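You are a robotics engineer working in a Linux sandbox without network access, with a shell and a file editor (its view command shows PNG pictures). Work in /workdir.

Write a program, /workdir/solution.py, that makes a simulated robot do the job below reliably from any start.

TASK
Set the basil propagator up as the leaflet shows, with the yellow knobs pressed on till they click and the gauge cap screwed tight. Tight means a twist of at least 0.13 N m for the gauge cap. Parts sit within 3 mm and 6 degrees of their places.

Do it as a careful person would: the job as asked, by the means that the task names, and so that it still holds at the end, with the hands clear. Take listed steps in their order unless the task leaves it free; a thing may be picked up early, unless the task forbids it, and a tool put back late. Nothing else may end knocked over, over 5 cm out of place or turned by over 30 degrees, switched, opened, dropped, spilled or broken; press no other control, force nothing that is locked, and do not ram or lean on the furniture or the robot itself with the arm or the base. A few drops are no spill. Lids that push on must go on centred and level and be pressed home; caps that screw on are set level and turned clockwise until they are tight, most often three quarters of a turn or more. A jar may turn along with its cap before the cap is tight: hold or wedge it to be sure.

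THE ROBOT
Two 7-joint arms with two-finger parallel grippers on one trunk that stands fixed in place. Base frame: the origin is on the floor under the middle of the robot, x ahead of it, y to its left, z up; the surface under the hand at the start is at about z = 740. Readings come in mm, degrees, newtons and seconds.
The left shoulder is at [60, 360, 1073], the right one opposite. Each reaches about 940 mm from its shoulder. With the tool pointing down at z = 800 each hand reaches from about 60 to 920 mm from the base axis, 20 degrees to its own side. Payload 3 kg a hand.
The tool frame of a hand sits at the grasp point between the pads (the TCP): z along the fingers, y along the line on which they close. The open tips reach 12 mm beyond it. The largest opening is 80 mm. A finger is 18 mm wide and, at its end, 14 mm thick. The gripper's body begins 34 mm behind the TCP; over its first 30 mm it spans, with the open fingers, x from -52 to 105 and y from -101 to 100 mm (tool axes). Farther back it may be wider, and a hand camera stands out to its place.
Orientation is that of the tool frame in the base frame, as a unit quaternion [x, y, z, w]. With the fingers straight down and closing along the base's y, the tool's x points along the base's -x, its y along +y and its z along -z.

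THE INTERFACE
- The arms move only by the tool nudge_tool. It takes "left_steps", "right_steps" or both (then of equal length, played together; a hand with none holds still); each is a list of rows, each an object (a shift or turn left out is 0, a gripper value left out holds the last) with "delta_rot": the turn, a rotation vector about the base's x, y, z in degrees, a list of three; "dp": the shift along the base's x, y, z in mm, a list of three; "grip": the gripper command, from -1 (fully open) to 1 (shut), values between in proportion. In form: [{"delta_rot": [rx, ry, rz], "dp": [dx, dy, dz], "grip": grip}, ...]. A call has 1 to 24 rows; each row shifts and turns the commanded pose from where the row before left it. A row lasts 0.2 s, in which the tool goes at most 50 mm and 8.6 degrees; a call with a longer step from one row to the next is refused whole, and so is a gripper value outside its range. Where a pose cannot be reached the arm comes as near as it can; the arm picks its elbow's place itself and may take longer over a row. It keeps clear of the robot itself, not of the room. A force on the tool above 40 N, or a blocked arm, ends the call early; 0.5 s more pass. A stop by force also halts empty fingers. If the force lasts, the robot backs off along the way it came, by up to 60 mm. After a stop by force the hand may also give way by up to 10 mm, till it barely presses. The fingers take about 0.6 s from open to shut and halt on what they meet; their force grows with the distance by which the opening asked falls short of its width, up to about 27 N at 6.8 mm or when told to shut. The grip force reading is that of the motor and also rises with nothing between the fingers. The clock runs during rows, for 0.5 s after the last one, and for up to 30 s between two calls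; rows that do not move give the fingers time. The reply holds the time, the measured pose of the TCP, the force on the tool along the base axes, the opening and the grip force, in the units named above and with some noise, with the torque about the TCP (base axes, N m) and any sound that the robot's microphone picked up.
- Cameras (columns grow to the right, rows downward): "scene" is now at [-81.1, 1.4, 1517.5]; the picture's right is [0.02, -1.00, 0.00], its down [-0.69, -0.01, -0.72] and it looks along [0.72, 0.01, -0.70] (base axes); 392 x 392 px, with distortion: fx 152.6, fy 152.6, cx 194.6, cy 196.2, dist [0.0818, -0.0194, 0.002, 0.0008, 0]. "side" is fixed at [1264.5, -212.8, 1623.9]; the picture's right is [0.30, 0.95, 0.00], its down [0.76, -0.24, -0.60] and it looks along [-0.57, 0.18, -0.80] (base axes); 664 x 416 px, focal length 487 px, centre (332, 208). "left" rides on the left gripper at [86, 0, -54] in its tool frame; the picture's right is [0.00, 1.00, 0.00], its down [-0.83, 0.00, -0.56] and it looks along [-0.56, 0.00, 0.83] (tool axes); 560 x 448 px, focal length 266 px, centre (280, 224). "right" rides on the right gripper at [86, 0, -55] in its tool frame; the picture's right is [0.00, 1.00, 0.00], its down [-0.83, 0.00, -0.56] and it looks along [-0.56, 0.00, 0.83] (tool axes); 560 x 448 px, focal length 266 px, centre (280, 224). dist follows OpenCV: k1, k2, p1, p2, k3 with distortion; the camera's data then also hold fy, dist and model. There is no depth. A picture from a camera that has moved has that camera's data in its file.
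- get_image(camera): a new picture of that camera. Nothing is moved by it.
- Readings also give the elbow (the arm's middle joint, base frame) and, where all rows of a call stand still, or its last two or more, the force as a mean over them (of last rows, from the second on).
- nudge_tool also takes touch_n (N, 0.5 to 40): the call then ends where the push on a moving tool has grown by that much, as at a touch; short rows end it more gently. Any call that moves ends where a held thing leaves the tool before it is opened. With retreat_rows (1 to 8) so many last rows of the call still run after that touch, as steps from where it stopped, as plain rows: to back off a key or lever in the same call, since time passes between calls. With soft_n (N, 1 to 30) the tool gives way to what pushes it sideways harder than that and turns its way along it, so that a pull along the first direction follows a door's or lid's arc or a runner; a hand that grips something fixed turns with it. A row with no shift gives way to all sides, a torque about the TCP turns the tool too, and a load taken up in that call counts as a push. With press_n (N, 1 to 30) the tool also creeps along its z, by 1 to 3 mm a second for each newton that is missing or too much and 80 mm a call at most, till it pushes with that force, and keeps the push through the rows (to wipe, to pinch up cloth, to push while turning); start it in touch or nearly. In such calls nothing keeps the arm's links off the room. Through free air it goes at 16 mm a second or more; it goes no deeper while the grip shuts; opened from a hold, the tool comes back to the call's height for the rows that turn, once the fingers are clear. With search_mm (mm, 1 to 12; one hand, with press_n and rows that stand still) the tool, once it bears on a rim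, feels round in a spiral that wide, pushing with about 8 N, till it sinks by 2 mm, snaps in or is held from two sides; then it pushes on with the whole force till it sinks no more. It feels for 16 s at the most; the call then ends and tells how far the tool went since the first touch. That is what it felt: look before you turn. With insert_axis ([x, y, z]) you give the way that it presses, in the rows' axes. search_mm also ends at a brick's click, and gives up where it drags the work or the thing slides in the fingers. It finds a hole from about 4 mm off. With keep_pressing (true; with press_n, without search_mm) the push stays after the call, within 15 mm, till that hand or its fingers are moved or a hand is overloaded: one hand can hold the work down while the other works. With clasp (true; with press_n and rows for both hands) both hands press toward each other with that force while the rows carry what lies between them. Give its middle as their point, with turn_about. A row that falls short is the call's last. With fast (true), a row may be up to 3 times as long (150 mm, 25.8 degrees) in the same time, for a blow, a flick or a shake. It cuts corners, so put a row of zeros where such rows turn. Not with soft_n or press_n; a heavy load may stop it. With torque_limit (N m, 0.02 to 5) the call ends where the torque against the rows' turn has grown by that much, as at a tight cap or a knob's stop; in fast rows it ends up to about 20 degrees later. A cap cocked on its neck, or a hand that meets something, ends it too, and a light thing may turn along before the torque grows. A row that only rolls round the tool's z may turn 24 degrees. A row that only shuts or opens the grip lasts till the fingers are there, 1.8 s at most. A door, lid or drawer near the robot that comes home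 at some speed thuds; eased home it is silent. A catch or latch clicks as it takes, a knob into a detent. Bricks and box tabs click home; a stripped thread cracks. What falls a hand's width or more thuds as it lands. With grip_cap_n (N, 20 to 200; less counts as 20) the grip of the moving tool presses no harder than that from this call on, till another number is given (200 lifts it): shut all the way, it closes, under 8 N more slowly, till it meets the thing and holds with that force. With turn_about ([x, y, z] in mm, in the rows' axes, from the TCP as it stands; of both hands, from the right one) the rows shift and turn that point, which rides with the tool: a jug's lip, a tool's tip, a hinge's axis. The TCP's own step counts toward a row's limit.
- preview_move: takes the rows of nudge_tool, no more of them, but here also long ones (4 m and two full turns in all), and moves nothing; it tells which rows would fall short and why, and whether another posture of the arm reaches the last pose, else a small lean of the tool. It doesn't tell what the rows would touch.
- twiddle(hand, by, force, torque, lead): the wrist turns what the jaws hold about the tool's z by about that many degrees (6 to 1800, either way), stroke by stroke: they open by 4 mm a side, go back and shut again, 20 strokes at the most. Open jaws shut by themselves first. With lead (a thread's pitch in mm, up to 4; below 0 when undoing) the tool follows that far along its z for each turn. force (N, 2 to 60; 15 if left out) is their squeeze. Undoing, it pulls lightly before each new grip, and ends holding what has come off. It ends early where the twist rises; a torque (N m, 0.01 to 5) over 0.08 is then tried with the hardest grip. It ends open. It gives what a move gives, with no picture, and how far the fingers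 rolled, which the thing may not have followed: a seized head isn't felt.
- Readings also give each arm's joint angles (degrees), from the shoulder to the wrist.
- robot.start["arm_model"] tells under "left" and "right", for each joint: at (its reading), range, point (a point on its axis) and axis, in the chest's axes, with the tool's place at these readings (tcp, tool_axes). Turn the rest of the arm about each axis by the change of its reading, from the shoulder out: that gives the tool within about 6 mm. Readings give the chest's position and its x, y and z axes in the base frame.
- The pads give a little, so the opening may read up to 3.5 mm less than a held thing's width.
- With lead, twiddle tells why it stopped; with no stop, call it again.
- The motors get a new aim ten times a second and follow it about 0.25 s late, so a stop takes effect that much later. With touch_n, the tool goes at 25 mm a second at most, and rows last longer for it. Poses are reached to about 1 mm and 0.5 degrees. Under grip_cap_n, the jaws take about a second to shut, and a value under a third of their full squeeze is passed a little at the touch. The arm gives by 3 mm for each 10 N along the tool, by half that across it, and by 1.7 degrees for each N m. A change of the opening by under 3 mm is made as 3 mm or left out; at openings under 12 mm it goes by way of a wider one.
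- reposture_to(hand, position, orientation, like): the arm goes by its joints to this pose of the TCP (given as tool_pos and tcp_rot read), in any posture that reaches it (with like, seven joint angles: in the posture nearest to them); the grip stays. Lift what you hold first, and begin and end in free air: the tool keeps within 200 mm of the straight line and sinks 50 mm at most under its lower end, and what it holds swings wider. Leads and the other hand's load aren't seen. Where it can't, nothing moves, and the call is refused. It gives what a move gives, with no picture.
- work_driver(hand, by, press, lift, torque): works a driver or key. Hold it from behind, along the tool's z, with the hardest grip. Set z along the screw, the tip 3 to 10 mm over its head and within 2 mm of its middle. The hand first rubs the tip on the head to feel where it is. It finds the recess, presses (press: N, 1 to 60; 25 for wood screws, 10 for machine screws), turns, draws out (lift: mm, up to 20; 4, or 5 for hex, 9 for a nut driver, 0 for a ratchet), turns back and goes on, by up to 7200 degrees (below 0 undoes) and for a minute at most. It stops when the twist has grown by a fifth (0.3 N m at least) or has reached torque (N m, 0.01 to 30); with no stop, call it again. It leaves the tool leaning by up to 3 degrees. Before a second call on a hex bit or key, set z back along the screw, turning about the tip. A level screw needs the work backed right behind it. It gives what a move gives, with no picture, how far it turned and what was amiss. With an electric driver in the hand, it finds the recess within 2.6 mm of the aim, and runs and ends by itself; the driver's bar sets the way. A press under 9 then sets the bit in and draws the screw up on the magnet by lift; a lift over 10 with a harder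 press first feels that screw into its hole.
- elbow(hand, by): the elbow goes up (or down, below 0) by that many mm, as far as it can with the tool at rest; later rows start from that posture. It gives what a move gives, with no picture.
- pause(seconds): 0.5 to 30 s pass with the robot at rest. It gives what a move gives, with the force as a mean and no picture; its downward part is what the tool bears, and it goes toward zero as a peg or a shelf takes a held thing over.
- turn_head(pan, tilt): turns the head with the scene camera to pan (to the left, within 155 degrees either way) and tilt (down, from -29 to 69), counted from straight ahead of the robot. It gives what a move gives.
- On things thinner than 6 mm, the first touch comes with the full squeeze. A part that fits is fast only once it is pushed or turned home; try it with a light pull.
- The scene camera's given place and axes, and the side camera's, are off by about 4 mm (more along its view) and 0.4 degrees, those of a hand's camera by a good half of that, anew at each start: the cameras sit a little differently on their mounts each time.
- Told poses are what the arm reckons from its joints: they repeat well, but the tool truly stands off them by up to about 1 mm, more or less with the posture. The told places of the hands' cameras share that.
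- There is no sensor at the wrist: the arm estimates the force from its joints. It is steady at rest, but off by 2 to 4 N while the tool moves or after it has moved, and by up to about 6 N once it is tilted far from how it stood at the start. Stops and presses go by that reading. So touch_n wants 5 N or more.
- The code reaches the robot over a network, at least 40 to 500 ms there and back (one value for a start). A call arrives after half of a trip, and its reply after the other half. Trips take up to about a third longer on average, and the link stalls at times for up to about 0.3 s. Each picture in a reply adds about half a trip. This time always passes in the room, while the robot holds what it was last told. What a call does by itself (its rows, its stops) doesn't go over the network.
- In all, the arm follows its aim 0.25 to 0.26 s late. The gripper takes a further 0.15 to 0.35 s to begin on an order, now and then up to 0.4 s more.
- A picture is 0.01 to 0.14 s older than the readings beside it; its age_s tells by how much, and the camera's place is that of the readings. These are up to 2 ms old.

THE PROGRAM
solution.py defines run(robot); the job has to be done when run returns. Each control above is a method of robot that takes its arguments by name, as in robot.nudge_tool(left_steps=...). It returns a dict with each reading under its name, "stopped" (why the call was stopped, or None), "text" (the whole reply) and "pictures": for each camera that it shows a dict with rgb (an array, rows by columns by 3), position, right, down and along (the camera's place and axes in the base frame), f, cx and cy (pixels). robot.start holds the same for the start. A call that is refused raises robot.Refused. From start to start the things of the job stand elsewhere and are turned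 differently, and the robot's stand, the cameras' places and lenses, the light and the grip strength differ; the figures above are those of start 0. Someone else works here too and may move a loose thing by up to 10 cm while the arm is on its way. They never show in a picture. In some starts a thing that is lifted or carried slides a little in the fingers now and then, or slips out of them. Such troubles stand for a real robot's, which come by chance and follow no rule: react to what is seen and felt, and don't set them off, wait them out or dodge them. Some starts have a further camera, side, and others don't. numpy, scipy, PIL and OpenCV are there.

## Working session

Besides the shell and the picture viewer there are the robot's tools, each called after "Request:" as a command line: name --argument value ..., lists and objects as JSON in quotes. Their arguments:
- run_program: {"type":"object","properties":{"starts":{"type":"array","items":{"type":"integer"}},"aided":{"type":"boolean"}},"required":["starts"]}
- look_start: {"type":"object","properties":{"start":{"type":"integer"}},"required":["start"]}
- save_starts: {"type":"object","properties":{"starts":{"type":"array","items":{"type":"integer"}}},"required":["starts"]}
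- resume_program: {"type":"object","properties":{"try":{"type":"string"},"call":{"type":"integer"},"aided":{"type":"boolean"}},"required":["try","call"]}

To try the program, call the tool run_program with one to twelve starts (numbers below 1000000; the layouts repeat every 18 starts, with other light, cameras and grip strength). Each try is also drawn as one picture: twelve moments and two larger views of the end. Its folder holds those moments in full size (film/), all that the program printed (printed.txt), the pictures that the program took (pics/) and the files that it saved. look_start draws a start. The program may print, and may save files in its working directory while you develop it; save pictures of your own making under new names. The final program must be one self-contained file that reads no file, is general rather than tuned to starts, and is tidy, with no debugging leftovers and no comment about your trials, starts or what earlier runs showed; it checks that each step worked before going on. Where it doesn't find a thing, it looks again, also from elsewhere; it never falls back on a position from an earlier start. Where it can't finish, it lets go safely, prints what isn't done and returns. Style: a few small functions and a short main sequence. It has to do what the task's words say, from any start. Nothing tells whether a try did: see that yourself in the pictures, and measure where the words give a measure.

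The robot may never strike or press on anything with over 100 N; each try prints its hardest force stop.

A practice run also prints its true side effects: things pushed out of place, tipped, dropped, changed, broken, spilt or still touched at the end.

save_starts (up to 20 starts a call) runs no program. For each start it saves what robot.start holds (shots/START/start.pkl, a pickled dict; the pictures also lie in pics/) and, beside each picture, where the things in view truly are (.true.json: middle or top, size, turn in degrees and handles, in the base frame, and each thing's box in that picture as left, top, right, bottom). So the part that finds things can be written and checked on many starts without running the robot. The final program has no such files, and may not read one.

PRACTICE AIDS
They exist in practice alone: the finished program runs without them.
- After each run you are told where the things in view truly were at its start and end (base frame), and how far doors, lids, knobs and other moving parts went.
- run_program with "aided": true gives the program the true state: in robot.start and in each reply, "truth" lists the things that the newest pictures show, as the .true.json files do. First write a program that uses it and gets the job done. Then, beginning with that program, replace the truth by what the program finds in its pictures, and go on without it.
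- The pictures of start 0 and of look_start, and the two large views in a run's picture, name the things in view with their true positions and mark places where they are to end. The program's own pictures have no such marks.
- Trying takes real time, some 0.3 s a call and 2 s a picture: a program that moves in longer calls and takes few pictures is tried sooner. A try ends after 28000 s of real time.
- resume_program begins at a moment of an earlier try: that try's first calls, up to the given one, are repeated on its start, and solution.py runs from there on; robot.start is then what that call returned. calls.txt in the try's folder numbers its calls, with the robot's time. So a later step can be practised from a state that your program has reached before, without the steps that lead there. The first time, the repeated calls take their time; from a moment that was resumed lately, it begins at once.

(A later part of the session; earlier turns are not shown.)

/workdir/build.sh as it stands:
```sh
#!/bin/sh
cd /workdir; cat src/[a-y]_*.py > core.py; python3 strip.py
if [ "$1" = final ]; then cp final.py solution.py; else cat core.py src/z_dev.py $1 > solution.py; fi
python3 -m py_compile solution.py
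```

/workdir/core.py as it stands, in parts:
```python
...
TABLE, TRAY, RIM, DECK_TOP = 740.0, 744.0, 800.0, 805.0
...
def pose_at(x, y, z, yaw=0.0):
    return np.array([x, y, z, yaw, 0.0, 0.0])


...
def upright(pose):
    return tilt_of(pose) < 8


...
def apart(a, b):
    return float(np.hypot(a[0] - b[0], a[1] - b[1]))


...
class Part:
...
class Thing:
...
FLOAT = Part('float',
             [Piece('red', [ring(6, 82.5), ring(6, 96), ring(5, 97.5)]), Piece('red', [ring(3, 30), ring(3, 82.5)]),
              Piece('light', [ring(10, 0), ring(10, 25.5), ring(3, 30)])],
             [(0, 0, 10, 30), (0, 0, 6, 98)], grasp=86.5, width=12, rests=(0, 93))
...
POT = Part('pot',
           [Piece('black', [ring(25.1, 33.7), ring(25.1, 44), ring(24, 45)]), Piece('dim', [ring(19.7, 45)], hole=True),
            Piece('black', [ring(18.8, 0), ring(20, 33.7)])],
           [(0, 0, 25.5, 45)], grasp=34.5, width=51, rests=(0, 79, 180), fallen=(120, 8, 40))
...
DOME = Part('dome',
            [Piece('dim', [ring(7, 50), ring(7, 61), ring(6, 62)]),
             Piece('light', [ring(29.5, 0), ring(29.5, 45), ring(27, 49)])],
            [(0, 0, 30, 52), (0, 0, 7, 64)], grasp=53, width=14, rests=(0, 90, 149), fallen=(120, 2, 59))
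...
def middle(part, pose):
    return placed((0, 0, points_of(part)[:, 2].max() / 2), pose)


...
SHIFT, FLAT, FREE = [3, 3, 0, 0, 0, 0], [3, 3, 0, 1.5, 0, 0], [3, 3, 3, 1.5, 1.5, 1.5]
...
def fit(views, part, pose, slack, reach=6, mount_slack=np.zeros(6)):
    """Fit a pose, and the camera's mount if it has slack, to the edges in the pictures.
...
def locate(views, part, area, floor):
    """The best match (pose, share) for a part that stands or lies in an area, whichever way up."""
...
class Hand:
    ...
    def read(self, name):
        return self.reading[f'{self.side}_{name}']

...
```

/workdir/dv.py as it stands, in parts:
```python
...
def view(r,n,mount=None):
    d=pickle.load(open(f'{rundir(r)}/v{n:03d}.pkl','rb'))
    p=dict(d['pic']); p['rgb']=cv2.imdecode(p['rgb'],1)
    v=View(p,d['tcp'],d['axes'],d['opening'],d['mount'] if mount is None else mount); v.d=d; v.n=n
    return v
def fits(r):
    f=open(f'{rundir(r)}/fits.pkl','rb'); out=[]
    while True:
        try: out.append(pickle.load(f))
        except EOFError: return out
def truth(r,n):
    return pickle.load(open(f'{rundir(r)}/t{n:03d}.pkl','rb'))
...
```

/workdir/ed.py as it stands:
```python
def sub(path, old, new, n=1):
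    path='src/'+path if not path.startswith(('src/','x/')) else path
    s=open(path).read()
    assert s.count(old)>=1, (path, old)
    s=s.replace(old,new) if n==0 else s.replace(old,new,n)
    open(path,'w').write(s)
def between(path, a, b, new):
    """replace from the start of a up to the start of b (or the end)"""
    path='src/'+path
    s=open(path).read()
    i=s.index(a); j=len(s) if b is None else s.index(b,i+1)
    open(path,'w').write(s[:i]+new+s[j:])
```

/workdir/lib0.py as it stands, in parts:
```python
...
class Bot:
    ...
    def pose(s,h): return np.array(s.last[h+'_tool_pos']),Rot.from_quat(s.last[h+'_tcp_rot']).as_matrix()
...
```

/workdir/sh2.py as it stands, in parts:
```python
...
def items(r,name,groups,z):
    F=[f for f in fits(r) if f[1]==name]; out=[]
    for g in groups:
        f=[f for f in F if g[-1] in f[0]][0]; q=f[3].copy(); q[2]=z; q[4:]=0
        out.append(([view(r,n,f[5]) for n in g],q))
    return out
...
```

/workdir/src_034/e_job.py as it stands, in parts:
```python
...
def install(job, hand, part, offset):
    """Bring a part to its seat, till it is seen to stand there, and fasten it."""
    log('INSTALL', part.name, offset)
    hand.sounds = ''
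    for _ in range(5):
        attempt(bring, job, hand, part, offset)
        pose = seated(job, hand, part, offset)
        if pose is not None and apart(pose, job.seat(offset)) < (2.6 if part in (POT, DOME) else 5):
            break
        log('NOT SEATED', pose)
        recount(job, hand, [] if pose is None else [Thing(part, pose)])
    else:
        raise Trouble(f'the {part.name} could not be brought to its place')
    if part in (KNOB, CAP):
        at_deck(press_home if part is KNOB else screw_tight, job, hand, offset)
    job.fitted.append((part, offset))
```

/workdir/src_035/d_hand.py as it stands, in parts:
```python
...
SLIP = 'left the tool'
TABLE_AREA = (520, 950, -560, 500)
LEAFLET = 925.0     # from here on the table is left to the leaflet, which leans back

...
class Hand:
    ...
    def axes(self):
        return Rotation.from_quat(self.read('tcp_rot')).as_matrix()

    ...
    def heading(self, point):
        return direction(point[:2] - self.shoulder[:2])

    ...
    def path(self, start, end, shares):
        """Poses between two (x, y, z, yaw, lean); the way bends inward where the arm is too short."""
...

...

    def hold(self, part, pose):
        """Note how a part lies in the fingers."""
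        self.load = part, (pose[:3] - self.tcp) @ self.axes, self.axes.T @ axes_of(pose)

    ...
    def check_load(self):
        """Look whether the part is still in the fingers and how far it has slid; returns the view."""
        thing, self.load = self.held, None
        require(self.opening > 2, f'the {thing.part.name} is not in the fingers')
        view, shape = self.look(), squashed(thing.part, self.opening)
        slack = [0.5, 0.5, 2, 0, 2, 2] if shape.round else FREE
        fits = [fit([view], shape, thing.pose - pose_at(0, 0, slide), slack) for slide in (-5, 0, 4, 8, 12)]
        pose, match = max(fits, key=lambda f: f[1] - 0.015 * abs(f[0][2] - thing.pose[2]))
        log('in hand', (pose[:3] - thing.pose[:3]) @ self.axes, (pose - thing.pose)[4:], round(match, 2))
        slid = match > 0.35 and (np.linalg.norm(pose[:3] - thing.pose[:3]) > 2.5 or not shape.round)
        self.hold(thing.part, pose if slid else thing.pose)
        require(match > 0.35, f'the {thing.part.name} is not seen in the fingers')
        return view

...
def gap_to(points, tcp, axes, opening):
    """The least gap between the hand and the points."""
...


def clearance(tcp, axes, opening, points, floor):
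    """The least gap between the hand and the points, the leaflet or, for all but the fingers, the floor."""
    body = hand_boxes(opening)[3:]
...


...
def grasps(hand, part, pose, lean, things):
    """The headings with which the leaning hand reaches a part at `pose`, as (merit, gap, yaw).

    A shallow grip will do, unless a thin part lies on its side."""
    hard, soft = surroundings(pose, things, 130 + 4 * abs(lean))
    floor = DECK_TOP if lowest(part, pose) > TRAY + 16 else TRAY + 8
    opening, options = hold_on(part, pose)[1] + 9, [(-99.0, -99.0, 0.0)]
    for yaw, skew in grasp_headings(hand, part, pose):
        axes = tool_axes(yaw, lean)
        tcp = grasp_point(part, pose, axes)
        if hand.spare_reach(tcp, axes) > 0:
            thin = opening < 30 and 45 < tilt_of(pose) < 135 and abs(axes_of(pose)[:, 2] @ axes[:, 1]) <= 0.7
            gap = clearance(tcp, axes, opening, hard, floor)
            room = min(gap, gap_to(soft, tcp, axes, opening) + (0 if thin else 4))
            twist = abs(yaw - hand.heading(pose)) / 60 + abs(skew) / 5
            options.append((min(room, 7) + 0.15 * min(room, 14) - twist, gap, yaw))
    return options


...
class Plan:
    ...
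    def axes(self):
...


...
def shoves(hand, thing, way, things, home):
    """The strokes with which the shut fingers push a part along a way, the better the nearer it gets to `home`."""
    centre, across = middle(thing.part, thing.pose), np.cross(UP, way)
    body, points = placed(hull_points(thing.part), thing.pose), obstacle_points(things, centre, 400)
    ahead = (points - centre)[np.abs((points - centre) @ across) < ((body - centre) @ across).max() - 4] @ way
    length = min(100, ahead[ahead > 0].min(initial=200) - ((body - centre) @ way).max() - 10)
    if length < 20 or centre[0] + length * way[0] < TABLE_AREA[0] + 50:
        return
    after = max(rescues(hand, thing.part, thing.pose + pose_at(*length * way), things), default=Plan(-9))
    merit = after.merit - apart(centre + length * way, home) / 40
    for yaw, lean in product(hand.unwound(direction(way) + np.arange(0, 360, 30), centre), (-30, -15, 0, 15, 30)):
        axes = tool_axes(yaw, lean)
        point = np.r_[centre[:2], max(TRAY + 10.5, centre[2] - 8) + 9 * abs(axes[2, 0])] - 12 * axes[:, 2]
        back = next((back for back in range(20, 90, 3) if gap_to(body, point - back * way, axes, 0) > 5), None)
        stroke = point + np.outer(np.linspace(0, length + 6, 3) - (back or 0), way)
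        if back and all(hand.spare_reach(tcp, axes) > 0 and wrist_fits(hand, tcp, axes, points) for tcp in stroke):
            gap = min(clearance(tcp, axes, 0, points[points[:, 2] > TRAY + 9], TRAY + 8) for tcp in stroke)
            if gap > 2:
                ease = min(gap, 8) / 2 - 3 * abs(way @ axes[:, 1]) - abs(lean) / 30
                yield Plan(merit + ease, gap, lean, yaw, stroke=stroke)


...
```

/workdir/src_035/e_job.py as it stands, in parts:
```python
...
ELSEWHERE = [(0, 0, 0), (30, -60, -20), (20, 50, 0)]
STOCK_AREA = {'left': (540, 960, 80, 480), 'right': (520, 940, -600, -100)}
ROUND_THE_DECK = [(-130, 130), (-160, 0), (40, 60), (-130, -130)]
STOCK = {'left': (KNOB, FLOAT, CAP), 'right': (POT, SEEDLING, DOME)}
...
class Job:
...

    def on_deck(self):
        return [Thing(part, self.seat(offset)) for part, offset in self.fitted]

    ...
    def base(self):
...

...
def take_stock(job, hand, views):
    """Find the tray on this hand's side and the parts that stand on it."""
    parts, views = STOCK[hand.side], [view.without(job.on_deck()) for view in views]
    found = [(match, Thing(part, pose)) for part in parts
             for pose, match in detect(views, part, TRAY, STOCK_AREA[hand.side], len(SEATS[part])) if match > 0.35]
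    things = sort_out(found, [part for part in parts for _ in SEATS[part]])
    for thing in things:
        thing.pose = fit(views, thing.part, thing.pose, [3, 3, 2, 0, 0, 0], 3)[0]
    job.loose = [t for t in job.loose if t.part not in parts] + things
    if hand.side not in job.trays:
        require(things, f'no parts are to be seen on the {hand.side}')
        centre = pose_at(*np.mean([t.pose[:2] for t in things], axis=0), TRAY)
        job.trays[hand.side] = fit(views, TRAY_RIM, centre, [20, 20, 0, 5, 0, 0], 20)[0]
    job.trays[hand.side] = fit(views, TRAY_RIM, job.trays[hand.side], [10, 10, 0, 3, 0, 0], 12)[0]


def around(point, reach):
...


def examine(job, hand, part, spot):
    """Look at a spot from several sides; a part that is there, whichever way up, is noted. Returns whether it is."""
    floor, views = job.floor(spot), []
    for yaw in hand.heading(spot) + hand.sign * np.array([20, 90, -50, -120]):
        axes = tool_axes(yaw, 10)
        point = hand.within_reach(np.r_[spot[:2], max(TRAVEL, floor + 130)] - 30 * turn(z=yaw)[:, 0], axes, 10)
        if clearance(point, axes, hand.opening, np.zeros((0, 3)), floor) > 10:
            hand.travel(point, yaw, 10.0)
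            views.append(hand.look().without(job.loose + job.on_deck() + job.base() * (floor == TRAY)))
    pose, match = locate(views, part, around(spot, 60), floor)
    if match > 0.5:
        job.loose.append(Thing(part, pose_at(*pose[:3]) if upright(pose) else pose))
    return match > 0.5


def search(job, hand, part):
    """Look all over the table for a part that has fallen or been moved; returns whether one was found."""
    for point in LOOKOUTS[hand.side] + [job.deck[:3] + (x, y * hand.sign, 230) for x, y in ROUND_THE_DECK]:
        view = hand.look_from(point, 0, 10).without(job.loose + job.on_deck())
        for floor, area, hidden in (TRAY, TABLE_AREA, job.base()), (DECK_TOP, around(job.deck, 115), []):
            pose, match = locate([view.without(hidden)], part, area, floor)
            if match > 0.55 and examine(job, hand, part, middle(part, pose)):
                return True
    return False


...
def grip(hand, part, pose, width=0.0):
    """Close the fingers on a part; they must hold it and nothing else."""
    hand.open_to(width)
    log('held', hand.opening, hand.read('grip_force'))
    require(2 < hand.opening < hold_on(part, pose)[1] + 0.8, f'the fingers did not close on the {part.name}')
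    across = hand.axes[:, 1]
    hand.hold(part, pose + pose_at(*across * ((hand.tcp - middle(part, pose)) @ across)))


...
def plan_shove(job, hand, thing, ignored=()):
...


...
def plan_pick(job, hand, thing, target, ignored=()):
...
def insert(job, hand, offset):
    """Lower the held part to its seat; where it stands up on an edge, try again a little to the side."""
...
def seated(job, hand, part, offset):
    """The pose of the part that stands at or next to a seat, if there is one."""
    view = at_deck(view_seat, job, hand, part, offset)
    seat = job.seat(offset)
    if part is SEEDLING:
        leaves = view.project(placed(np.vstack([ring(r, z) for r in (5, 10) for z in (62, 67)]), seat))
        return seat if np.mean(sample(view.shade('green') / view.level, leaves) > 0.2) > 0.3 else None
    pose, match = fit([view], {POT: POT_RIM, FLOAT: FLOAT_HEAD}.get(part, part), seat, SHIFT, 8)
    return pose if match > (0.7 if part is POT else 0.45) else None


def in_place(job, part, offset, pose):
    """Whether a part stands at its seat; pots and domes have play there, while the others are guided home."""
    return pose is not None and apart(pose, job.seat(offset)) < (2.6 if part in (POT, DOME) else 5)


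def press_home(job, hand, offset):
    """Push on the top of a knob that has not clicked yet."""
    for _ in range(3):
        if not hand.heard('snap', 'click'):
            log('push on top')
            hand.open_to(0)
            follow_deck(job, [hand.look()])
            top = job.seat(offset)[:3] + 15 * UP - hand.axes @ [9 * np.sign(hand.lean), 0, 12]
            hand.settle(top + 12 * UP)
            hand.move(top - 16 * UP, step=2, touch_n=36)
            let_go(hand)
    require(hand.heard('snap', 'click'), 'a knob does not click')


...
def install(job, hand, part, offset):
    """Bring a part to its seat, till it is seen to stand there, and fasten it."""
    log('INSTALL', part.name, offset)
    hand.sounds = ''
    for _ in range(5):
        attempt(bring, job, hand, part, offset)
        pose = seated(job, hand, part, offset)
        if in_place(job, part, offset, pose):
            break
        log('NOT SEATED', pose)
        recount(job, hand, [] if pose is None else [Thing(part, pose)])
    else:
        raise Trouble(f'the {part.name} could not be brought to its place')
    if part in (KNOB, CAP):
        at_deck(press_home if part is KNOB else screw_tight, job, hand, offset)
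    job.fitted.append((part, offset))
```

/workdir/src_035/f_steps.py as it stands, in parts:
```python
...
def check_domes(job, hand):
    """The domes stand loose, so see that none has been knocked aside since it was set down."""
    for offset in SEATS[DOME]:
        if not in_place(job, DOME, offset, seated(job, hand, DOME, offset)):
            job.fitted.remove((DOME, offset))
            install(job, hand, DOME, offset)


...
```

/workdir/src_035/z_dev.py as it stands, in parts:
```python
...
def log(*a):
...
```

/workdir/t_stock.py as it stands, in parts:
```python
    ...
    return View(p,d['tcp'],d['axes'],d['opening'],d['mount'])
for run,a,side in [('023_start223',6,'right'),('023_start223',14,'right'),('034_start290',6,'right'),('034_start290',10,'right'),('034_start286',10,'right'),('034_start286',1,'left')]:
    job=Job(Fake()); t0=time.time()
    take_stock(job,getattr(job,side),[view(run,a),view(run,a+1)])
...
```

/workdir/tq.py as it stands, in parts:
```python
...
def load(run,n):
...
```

```bash
cd /workdir; cat > /tmp/ed4.py <<'E'
import sys; sys.path.insert(0,'/workdir')
from ed import *
sub('d_hand.py', "TABLE_AREA = (520, 950, -560, 500)\n", "TABLE_FRONT = 520.0\n")
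sub('d_hand.py', "TABLE_AREA[0] + 50", "TABLE_FRONT + 50")
sub('d_hand.py', """            gap = clearance(tcp, axes, opening, hard, floor)
            room = min(gap, gap_to(soft, tcp, axes, opening) + (0 if thin else 4))
            twist = abs(yaw - hand.heading(pose)) / 60 + abs(skew) / 5
            options.append((min(room, 7) + 0.15 * min(room, 14) - twist, gap, yaw))
""", """            gap = clearance(tcp, axes, opening, hard, floor)
            room = min(gap, gap_to(soft, tcp, axes, opening) + (-1.5 if thin else 4))
            twist = abs(yaw - hand.heading(pose)) / 60 + abs(skew) / 5
            options.append((min(room, 7) + 0.15 * min(room, 14) - twist, room if thin else gap, yaw))
""")
sub('e_job.py', "STOCK_AREA = {'left': (540, 960, 80, 480), 'right': (520, 940, -600, -100)}\n",
 "# Areas of the propagator's table, with y counted from the left tray; the benches beside it hold other things.\n"
 "AREAS = {'left': (540, 960, -180, 190), 'right': (TABLE_FRONT, 940, -790, -390), 'all': (TABLE_FRONT, 950, -790, 190)}\n")
sub('e_job.py', "    def on_deck(self):", """    def area(self, name):
        return np.add(AREAS[name], np.multiply((0, 0, 1, 1), self.trays['left'][1]))

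    def on_deck(self):""")
sub('e_job.py', "STOCK_AREA[hand.side]", "job.area(hand.side)")
sub('e_job.py', "(TRAY, TABLE_AREA, job.base())", "(TRAY, job.area('all'), job.base())")
sub('e_job.py', """    pose, match = locate(views, part, around(spot, 60), floor)
    if match > 0.5:
        job.loose.append(Thing(part, pose_at(*pose[:3]) if upright(pose) else pose))
    return match > 0.5
""", """    pose, match = locate(views, part, around(spot, 60), floor)
    right, left = job.area('all')[2:]
    found = match > 0.5 and right < middle(part, pose)[1] < left
    if found:
        job.loose.append(Thing(part, pose_at(*pose[:3]) if upright(pose) else pose))
    return found
""")
E
python3 /tmp/ed4.py; ./build.sh; for s in 298 300 304; do echo "== $s"; sed -n '/CHECK DOMES/,$p' runs/035_start$s/log.txt | grep "fit dome\|fit deck\|INSTALL" | head -9 | cut -c1-140; done
sed -i "s/job=Job(Fake()); t0=time.time()/job=Job(Fake()); job.trays['left']=pickle.load(open(f'runs\/{run}\/job001.pkl','rb'))['trays']['left'] if glob.glob(f'runs\/{run}\/job001.pkl') else pose_at(740,295,744); t0=time.time()/; s/('034_start286',1,'left')/('034_start286',1,'left'),('035_start297',1,'left'),('035_start297',6,'right'),('035_start298',1,'left'),('035_start298',6,'right')/" t_stock.py; python3 t_stock.py | grep -v "^    "; cat > /tmp/t1.py <<'E'
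import sys; sys.path.insert(0,'/workdir')
from tq import *
job,hand=load('035_start305',16)
t=[t for t in job.loose if t.part is FLOAT][0]
p=plan_pick(job,hand,t,job.deck); print(p); s=plan_shove(job,hand,t); print(s)
job,hand=load('035_start305',15)
t=[t for t in job.loose if t.part is FLOAT][0]
s=plan_shove(job,hand,t); print(s)
E
python3 /tmp/t1.py
```

```text
undefined set()
unused {'__init__', '_'}
 unused in slide_tank {'job'}
long [] lines 1474
== 298
  fit deck v[291] -> [607.6  10.6 800.   89.3   0.    0. ] d [-1.1  0.   0.   0.   0.   0. ] m 1.00 
  fit dome v[291] -> [564.9  64.9 806.    0.    0.    0. ] d [-2.4  0.9  0.   0.   0.   0. ] m 0.75 
  fit deck v[292] -> [608.4  10.2 800.   89.3   0.    0. ] d [ 0.8 -0.4  0.  -0.   0.   0. ] m 0.94 
  fit dome v[292] -> [649.   62.4 806.    0.    0.    0. ] d [-1.  -0.3  0.   0.   0.   0. ] m 0.49 
  fit deck v[293] -> [608.4  10.2 800.   89.3   0.    0. ] d [-0.   0.1  0.  -0.   0.   0. ] m 0.96 
  fit dome v[293] -> [649.1 -42.4 806.    0.    0.    0. ] d [0.4 0.9 0.  0.  0.  0. ] m 0.60 
  fit deck v[294] -> [608.2  10.2 800.   89.3   0.    0. ] d [-0.2  0.   0.  -0.   0.   0. ] m 0.95 
  fit dome v[294] -> [565.7 -44.1 806.    0.    0.    0. ] d [-0.8 -1.8  0.   0.   0.   0. ] m 0.08 
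INSTALL dome (-53, 41, 6)
== 300
  fit deck v[321] -> [637.3 -48.6 800.   90.2   0.    0. ] d [ 0.2 -0.1  0.   0.1  0.   0. ] m 1.00 
  fit dome v[321] -> [595.3   3.6 806.    0.    0.    0. ] d [-0.8 -0.6  0.   0.   0.   0. ] m 0.76 
  fit deck v[322] -> [637.7 -48.8 800.   90.1   0.    0. ] d [ 0.4 -0.2  0.  -0.1  0.   0. ] m 0.87 
  fit dome v[322] -> [679.2   2.9 806.    0.    0.    0. ] d [ 0.6 -1.3  0.   0.   0.   0. ] m 0.55 
  fit deck v[323] -> [637.3 -48.8 800.   90.1   0.    0. ] d [-0.3 -0.   0.   0.   0.   0. ] m 0.89 
  fit dome v[323] -> [ 677.1 -102.1  806.     0.     0.     0. ] d [-1.4 -0.4  0.   0.   0.   0. ] m 0.57 
  fit deck v[324] -> [636.8 -48.4 800.   90.1   0.    0. ] d [-0.5  0.4  0.  -0.   0.   0. ] m 0.95 
  fit dome v[324] -> [ 597.5 -101.3  806.     0.     0.     0. ] d [1.6 0.2 0.  0.  0.  0. ] m 0.11 
INSTALL dome (-53, 41, 6)
== 304
  fit deck v[175] -> [634.7 -39.  800.   90.6   0.    0. ] d [ 0.5 -0.   0.  -0.   0.   0. ] m 0.96 
  fit dome v[175] -> [593.1  13.9 806.    0.    0.    0. ] d [-0.1  0.3  0.   0.   0.   0. ] m 0.70 
  fit deck v[176] -> [634.7 -39.2 800.   90.7   0.    0. ] d [ 0.  -0.2  0.   0.1  0.   0. ] m 1.00 
  fit dome v[176] -> [674.6  12.5 806.    0.    0.    0. ] d [-0.5 -1.8  0.   0.   0.   0. ] m 0.78 
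  fit deck v[177] -> [634.2 -39.2 800.   90.6   0.    0. ] d [-0.5 -0.1  0.  -0.1  0.   0. ] m 0.98 
  fit dome v[177] -> [677.8 -90.1 806.    0.    0.    0. ] d [2.  1.7 0.  0.  0.  0. ] m 0.74 
INSTALL dome (-53, -41, 6)
  fit deck v[178] -> [634.5 -39.4 800.   90.6   0.    0. ] d [ 0.3 -0.2  0.   0.   0.   0. ] m 0.98 
  fit dome v[178] -> [678.  -90.2 806.    0.    0.    0. ] d [2.  1.8 0.  0.  0.  0. ] m 0.75 
023_start223 6 12 0.8s [ 731.1 -300.8  744.    -5.3    0.     0. ]
023_start223 14 12 0.8s [ 730.8 -300.6  744.    -5.3    0.     0. ]
034_start290 6 12 0.8s [ 736.1 -348.6  744.    -2.5    0.     0. ]
034_start290 10 12 0.8s [ 736.3 -348.5  744.    -2.5    0.     0. ]
034_start286 10 12 0.8s [ 728.  -356.9  744.    -0.9    0.     0. ]
034_start286 1 6 0.5s [747.  243.7 744.    2.7   0.    0. ]
035_start297 1 6 0.5s [716.9 195.3 744.    2.1   0.    0. ]
035_start297 6 12 0.8s [ 735.9 -400.7  744.    -3.7    0.     0. ]
035_start298 1 6 0.5s [714.8 297.1 744.   -2.    0.    0. ]
035_start298 6 12 0.8s [ 699.1 -305.4  744.    -0.1    0.     0. ]
[]
Plan(merit=np.float64(-3.966858706334234), gap=np.float64(1.1624350020834804), lean=10, pick_yaw=-88.93287705204374, place_yaw=0.0, stroke=None)
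Plan(merit=np.float64(-10.31543422308374), gap=np.float64(4.09637936280426), lean=30, pick_yaw=np.float64(-88.81812850524919), place_yaw=0.0, stroke=array([[815.4, 390.7, 769.4],
       [816.5, 337.7, 769.4],
       [817.6, 284.7, 769.4]]))
Plan(merit=np.float64(-8.073385249443199), gap=np.float64(8.762997004716151), lean=0, pick_yaw=np.float64(91.1818714947508), place_yaw=0.0, stroke=array([[823.7, 215.7, 766.5],
       [823.1, 242.7, 766.5],
       [822.6, 269.7, 766.5]]))
```

```bash
cd /workdir; python3 - <<'E'
import glob,re,numpy as np
R={}
for f in sorted(glob.glob('runs/03*_start*/log.txt')):
    L=open(f).read().split('\n')
    for i,l in enumerate(L[1:],1):
        m=re.match(r'  fit (dome|knob|pot|float|gauge cap) v\[\d+\] -> \[(.*?)\] d \[(.*?)\] m ([\d.]+)',l)
        if m and L[i-1].startswith('  fit deck v') and L[i-2].startswith('  look') and abs(float(L[i-2].split('[')[1].split(']')[0].split()[2])-910)<3:
            d=[float(x) for x in m[3].split()]
            R.setdefault(m[1],[]).append((float(m[4]),np.hypot(d[0],d[1])))
for k,v in R.items():
    v=np.array(v); print(k,len(v),np.histogram(v[:,0],np.arange(0,1.11,.1))[0], 'offset of seen', np.histogram(v[v[:,0]>.45,1],[0,1,1.5,2,2.3,2.6,3,5,99])[0])
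E
```

```text
pot 196 [  5   6   1   2   2   0   0   0   0  56 124] offset of seen [66 86 24  4  0  0  0  0]
dome 151 [50 14  0  0  1  6 22 42 15  1  0] offset of seen [38 24 11  7  5  2  0  0]
knob 171 [80  1  0  0  0  0  0  0  0 23 67] offset of seen [59 29  2  0  0  0  0  0]
float 43 [18  2  0  0  0  0  0  0  0  0 23] offset of seen [9 3 9 2 0 0 0 0]
gauge cap 55 [34  1  0  0  0  0  0  0 20  0  0] offset of seen [19  0  1  0  0  0  0  0]
```

```bash
cd /workdir; cat > /tmp/t2.py <<'E'
import sys; sys.path.insert(0,'/workdir')
from dv import *
KN=Part('dome',DOME.pieces[:1],DOME.columns)
E={'all':[],'knob':[]}
for r in sorted(glob.glob('runs/03[1-5]_start*')):
    if not glob.glob(r+'/t0*.pkl') : continue
    F=fits(r)
    for a,(vs,name,p0,p1,m,mount) in zip(F,F[1:]):
        if name=='dome' and a[1]=='deck' and a[0]==vs and len(vs)==1 and abs(p0[2]-806)<.1 and m>.3:
            v=view(r,vs[0],mount)
            try: T=truth(r,vs[0])
            except Exception: continue
            d=min((t for t in T if 'dome' in t['name']),key=lambda t:apart(t['centre'],p0)); k=[t for t in T if 'deck' in t['name']]
            if not k: continue
            true=np.subtract(d['centre'],k[0]['centre'])[:2]-(p0-a[3])[:2]
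            q,mm=fit([v],KN,p0,SHIFT,8)
            E['all'].append((p1-p0)[:2]-true); E['knob'].append((q-p0)[:2]-true)
            print(r[5:],vs,true,(p1-p0)[:2],round(m,2),(q-p0)[:2],round(mm,2))
for k,e in E.items(): print(k,np.sqrt(np.mean(np.square(e),0)),np.abs(e).max(0))
E
python3 /tmp/t2.py | tail -32
```

```text
035_start298 [138] [-0.4  1.3] [-0.1  1.4] 0.77 [0.4 1.7] 1.0
035_start298 [143] [-0.6  0.3] [-0.3  0.6] 0.77 [0.1 0.7] 1.0
035_start298 [163] [-1.8  0.4] [-1.9  1.2] 0.65 [-1.6  1.3] 1.0
035_start298 [291] [-1.6  0.5] [-2.4  0.9] 0.75 [-3.   1.1] 1.0
035_start298 [292] [ 0.4 -0.5] [-1.  -0.3] 0.49 [-1.3 -0.3] 1.0
035_start298 [293] [1.6 0.5] [0.4 0.9] 0.6 [0.2 1. ] 1.0
035_start300 [154] [ 2. -2.] [ 1. -1.] 0.77 [ 1.3 -0.9] 1.0
035_start300 [159] [-1.1 -1.1] [-1.  -0.2] 0.73 [-0.7 -0.1] 1.0
035_start300 [199] [ 0.1 -0.9] [-0.6 -0.3] 0.59 [-0.4 -0.4] 1.0
035_start300 [321] [ 0.2 -0.9] [-0.8 -0.6] 0.76 [-1.2 -0.5] 1.0
035_start300 [322] [ 2.1 -2.1] [ 0.6 -1.3] 0.55 [ 0.4 -1.3] 1.0
035_start300 [323] [-0.1 -1.1] [-1.4 -0.4] 0.57 [-1.5 -0.3] 1.0
035_start304 [111] [-0.5 -1.4] [-0.3 -1.4] 0.77 [-0.  -1.2] 1.0
035_start304 [126] [-0.5 -1.4] [ 0.4 -1.3] 0.67 [ 0.7 -1.2] 1.0
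035_start304 [141] [0.4 0.3] [0.2 0.7] 0.7 [0.5 0.8] 1.0
035_start304 [174] [-1.6  0.4] [-0.1  0.3] 0.77 [0.2 0.5] 1.0
035_start304 [175] [-0.5 -0.6] [-0.1  0.3] 0.7 [0.3 0.4] 1.0
035_start304 [176] [-0.4 -2.5] [-0.5 -1.8] 0.78 [-0.2 -1.7] 1.0
035_start304 [177] [1.5 0.6] [2.  1.7] 0.74 [2.4 1.8] 1.0
035_start304 [178] [1.4 0.6] [2.  1.8] 0.75 [2.3 1.9] 1.0
035_start304 [185] [-0.6 -1.4] [ 0.  -0.3] 0.66 [ 0.3 -0.3] 1.0
035_start304 [186] [-1.6  0.4] [-0.1  0.3] 0.78 [0.2 0.5] 1.0
all [0.9 0.7] [1.5 1.2]
knob [1.1 0.7] [1.8 1.4]
```

```bash
cd /workdir; cat > /tmp/t3.py <<'E'
import glob,re,numpy as np
np.set_printoptions(precision=2,suppress=True,linewidth=170)
R={}
def vec(s): return np.array([float(x) for x in s.split()])
for f in sorted(glob.glob('runs/03[45]_start*/log.txt')):
    L=open(f).read().split('\n'); cur=None
    for i,l in enumerate(L):
        if l.startswith('INSTALL'): cur=l.split('(')[0][8:].strip(); sh=None
        if l.startswith('in hand'): ih=vec(l.split('[')[1].split(']')[0])
        if l.startswith('  look'): yaw=float(l.split('yaw')[1].split()[0])
        if l.startswith('  fit pot v[') and cur in('dome','seedling') and ',' in l.split('->')[0]: pot=vec(l.split('d [')[1].split(']')[0])[:2]
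        if l.startswith('short ['): sh=vec(l.split('[')[1].split(']')[0]); ih0=ih; y0=yaw
        m=re.match(r'  fit (dome|knob|pot|float|gauge cap) v\[\d+\] -> \[(.*?)\] d \[(.*?)\] m ([\d.]+)',l)
        if m and sh is not None and L[i-1].startswith('  fit deck v') and m[1]==cur and float(m[4])>.45 and L[i-2].startswith('  look') and abs(float(L[i-2].split('[')[1].split(']')[0].split()[2])-910)<3:
            a=np.radians(y0); X=-np.array([np.cos(a),np.sin(a)]); Y=np.array([-np.sin(a),np.cos(a)]); T=np.array([X,Y])
            R.setdefault(cur,[]).append(np.r_[T@vec(m[3])[:2], T@sh[:2], ih0[:2], T@pot/2 if cur=='dome' else (0,0)]); sh=None
for k,v in R.items():
    v=np.array(v); print(k,len(v),'cols: seen xy, drift xy, in-hand xy, aim xy (tool axes)'); print('  mean',v.mean(0)); print('  sd  ',v.std(0))
    for ax in (0,1):
        A=np.c_[v[:,2+ax],v[:,4+ax],v[:,6+ax],np.ones(len(v))]; c=np.linalg.lstsq(A,v[:,ax],rcond=None)[0]; print('  coef',c,'resid',(v[:,ax]-A@c).std().round(2))
E
python3 /tmp/t3.py
```

```text
knob 73 cols: seen xy, drift xy, in-hand xy, aim xy (tool axes)
  mean [-0.54  0.18 -0.36 -0.13 -0.01  0.12  0.    0.  ]
  sd   [0.5  0.49 0.37 0.34 0.2  0.54 0.   0.  ]
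  coef [ 0.05  0.36  0.   -0.52] resid 0.49
  coef [-0.27  0.09  0.    0.14] resid 0.48
float 18 cols: seen xy, drift xy, in-hand xy, aim xy (tool axes)
  mean [ 1.18  0.31 -0.03  0.13  0.34  0.02  0.    0.  ]
  sd   [0.53 0.68 0.29 0.33 0.32 0.58 0.   0.  ]
  coef [0.98 0.56 0.   1.03] resid 0.42
  coef [0.75 0.73 0.   0.2 ] resid 0.44
gauge cap 16 cols: seen xy, drift xy, in-hand xy, aim xy (tool axes)
  mean [ 0.61  0.01 -0.03  0.05  0.25  0.09  0.    0.  ]
  sd   [0.27 0.09 0.34 0.34 0.35 0.76 0.   0.  ]
  coef [0.24 0.1  0.   0.59] resid 0.25
  coef [-0.09  0.04  0.    0.01] resid 0.08
pot 60 cols: seen xy, drift xy, in-hand xy, aim xy (tool axes)
  mean [ 0.69 -0.08 -0.04  0.04  1.16 -0.12  0.    0.  ]
  sd   [0.49 0.78 0.35 0.33 0.36 0.67 0.   0.  ]
  coef [0.54 0.1  0.   0.6 ] resid 0.44
  coef [ 0.83  0.73  0.   -0.03] resid 0.5
dome 59 cols: seen xy, drift xy, in-hand xy, aim xy (tool axes)
  mean [-0.01  0.07 -0.05 -0.05  0.53  0.09  0.23  0.  ]
  sd   [0.64 1.   0.3  0.34 0.34 0.66 0.24 0.37]
  coef [ 0.85  0.96  1.16 -0.74] resid 0.37
  coef [0.94 0.96 1.15 0.02] resid 0.47
```

```bash
cd /workdir; cat > /tmp/t4.py <<'E'
import glob,re,pickle,numpy as np
np.set_printoptions(precision=2,suppress=True,linewidth=170)
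R={}
def vec(s): return np.array([float(x) for x in s.split()])
NAME={'pot':'seedling pot','seedling':'basil seedling','dome':'clear dome','float':'level float'}
for f in sorted(glob.glob('runs/03[1235]_start*/log.txt')):
    L=open(f).read().split('\n'); cur=None; sh=None; d=f.rsplit('/',1)[0]
    for i,l in enumerate(L):
        if l.startswith('INSTALL'): cur=l.split('(')[0][8:].strip(); off=eval('('+l.split('(')[1]); sh=None; ihs=[]
        if l.startswith('in hand') and cur: ih=vec(l.split('[')[1].split(']')[0])
        if l.startswith('  look'): yaw=float(l.split('yaw')[1].split()[0]); n=int(l.split()[1]); z=float(l.split('[')[1].split(']')[0].split()[2])
        if l.startswith('short ['): sh=vec(l.split('[')[1].split(']')[0]); ih0=ih; y0=yaw
        if l.startswith('  fit deck v') and sh is not None and L[i-1].startswith('  look') and abs(z-910)<3 and cur in NAME:
            deck=vec(l.split('-> [')[1].split(']')[0])
            try: T=pickle.load(open(f'{d}/t{n:03d}.pkl','rb'))
            except Exception: continue
            k=[t for t in T if 'deck' in t['name']]; a=np.radians(deck[3]); Rz=np.array([[np.cos(a),-np.sin(a)],[np.sin(a),np.cos(a)]])
            c=[t for t in T if t['name']==NAME[cur]]
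            if k and c:
                seat=np.array(k[0]['centre'][:2])+Rz@off[:2]
                e=min((np.array(t['centre'][:2])-seat for t in c),key=np.linalg.norm)
                a=np.radians(y0); X=-np.array([np.cos(a),np.sin(a)]); Y=np.array([-np.sin(a),np.cos(a)]); M=np.array([X,Y])
                if np.linalg.norm(e)<6: R.setdefault(cur,[]).append(np.r_[M@e, M@sh[:2], ih0[:2], int(d[-3:])])
            sh=None
for k,v in R.items():
    v=np.array(v); r=np.hypot(v[:,0],v[:,1]); print(k,len(v),'cols: true xy, drift xy, in-hand xy; radial',np.sort(r)[-6:]); print('  mean',v.mean(0)[:6]); print('  sd  ',v.std(0)[:6], 'in-hand y sd within run',np.mean([v[v[:,6]==s,5].std() for s in set(v[:,6])]).round(2))
    for ax in (0,1):
        A=np.c_[v[:,2+ax],v[:,4+ax],np.ones(len(v))]; c=np.linalg.lstsq(A,v[:,ax],rcond=None)[0]; print('  coef',c,'resid',(v[:,ax]-A@c).std().round(2))
E
python3 /tmp/t4.py
```

```text
pot 109 cols: true xy, drift xy, in-hand xy; radial [1.94 2.   2.13 2.19 2.24 2.46]
  mean [ 0.03 -0.06 -0.03 -0.04  1.2  -0.08]
  sd   [0.73 0.94 0.33 0.38 0.46 0.68] in-hand y sd within run 0.27
  coef [ 0.71  0.42 -0.45] resid 0.67
  coef [0.53 0.86 0.03] resid 0.69
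seedling 60 cols: true xy, drift xy, in-hand xy; radial [2.03 2.07 2.19 2.29 2.39 2.61]
  mean [-0.17  0.11 -0.12 -0.04  0.31  0.11]
  sd   [0.88 0.87 0.31 0.36 0.23 0.54] in-hand y sd within run 0.26
  coef [ 0.61 -0.38  0.03] resid 0.85
  coef [0.16 1.07 0.01] resid 0.65
float 6 cols: true xy, drift xy, in-hand xy; radial [0.   0.   0.   1.   1.   1.41]
  mean [ 0.47  0.07 -0.09 -0.04  0.28 -0.08]
  sd   [0.52 0.41 0.21 0.21 0.3  0.63] in-hand y sd within run 0.0
  coef [1.29 0.3  0.49] resid 0.46
  coef [-0.3   0.38  0.09] resid 0.33
dome 11 cols: true xy, drift xy, in-hand xy; radial [1.53 1.54 1.54 1.61 1.8  2.83]
  mean [ 0.56 -0.25 -0.    0.05  0.68  0.06]
  sd   [0.75 1.21 0.26 0.38 0.17 0.64] in-hand y sd within run 0.26
  coef [ 0.71 -0.42  0.85] resid 0.73
  coef [ 1.15  1.   -0.38] resid 0.83
```

```bash
cd /workdir; cat > /tmp/ed5.py <<'E'
import sys; sys.path.insert(0,'/workdir')
from ed import *
sub('d_hand.py', """        self.hold(thing.part, pose if slid else thing.pose)
""", """        self.hold(thing.part, pose if slid else self.centred(thing.pose, (pose - thing.pose)[:3] * (match > 0.35)))
""")
sub('d_hand.py', "    def hold(self, part, pose):", '''    def centred(self, pose, shift):
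        """A pose, moved by as much of a shift as lies along the line on which the fingers close."""
        return pose + pose_at(*self.axes[:, 1] * (shift @ self.axes[:, 1]))

    def hold(self, part, pose):''')
sub('e_job.py', """    across = hand.axes[:, 1]
    hand.hold(part, pose + pose_at(*across * ((hand.tcp - middle(part, pose)) @ across)))
""", """    hand.hold(part, hand.centred(pose, hand.tcp - middle(part, pose)))
""")
sub('e_job.py', "(0.7 if part is POT else 0.45)", "(0.7 if part is POT else 0.35)")
between('e_job.py', "def in_place(", "def press_home(", "")
sub('e_job.py', "        if in_place(job, part, offset, pose):\n", "        if pose is not None and apart(pose, job.seat(offset)) < (2.6 if part in (POT, DOME) else 5):\n")
sub('f_steps.py', "        if not in_place(job, DOME, offset, seated(job, hand, DOME, offset)):\n",
 "        pose = seated(job, hand, DOME, offset)\n        if pose is None or apart(pose, job.seat(offset)) > 3.5:\n")
E
python3 /tmp/ed5.py; ./build.sh; sed -n '/def check_load/,/return view/p' src/d_hand.py; rm -rf src_036; cp -r src src_036
```

```text
undefined set()
unused {'_', '__init__'}
 unused in slide_tank {'job'}
long [] lines 1473
    def check_load(self):
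        """Look whether the part is still in the fingers and how far it has slid; returns the view."""
        thing, self.load = self.held, None
        require(self.opening > 2, f'the {thing.part.name} is not in the fingers')
        view, shape = self.look(), squashed(thing.part, self.opening)
        slack = [0.5, 0.5, 2, 0, 2, 2] if shape.round else FREE
        fits = [fit([view], shape, thing.pose - pose_at(0, 0, slide), slack) for slide in (-5, 0, 4, 8, 12)]
        pose, match = max(fits, key=lambda f: f[1] - 0.015 * abs(f[0][2] - thing.pose[2]))
        log('in hand', (pose[:3] - thing.pose[:3]) @ self.axes, (pose - thing.pose)[4:], round(match, 2))
        slid = match > 0.35 and (np.linalg.norm(pose[:3] - thing.pose[:3]) > 2.5 or not shape.round)
        self.hold(thing.part, pose if slid else self.centred(thing.pose, (pose - thing.pose)[:3] * (match > 0.35)))
        require(match > 0.35, f'the {thing.part.name} is not seen in the fingers')
        return view
```

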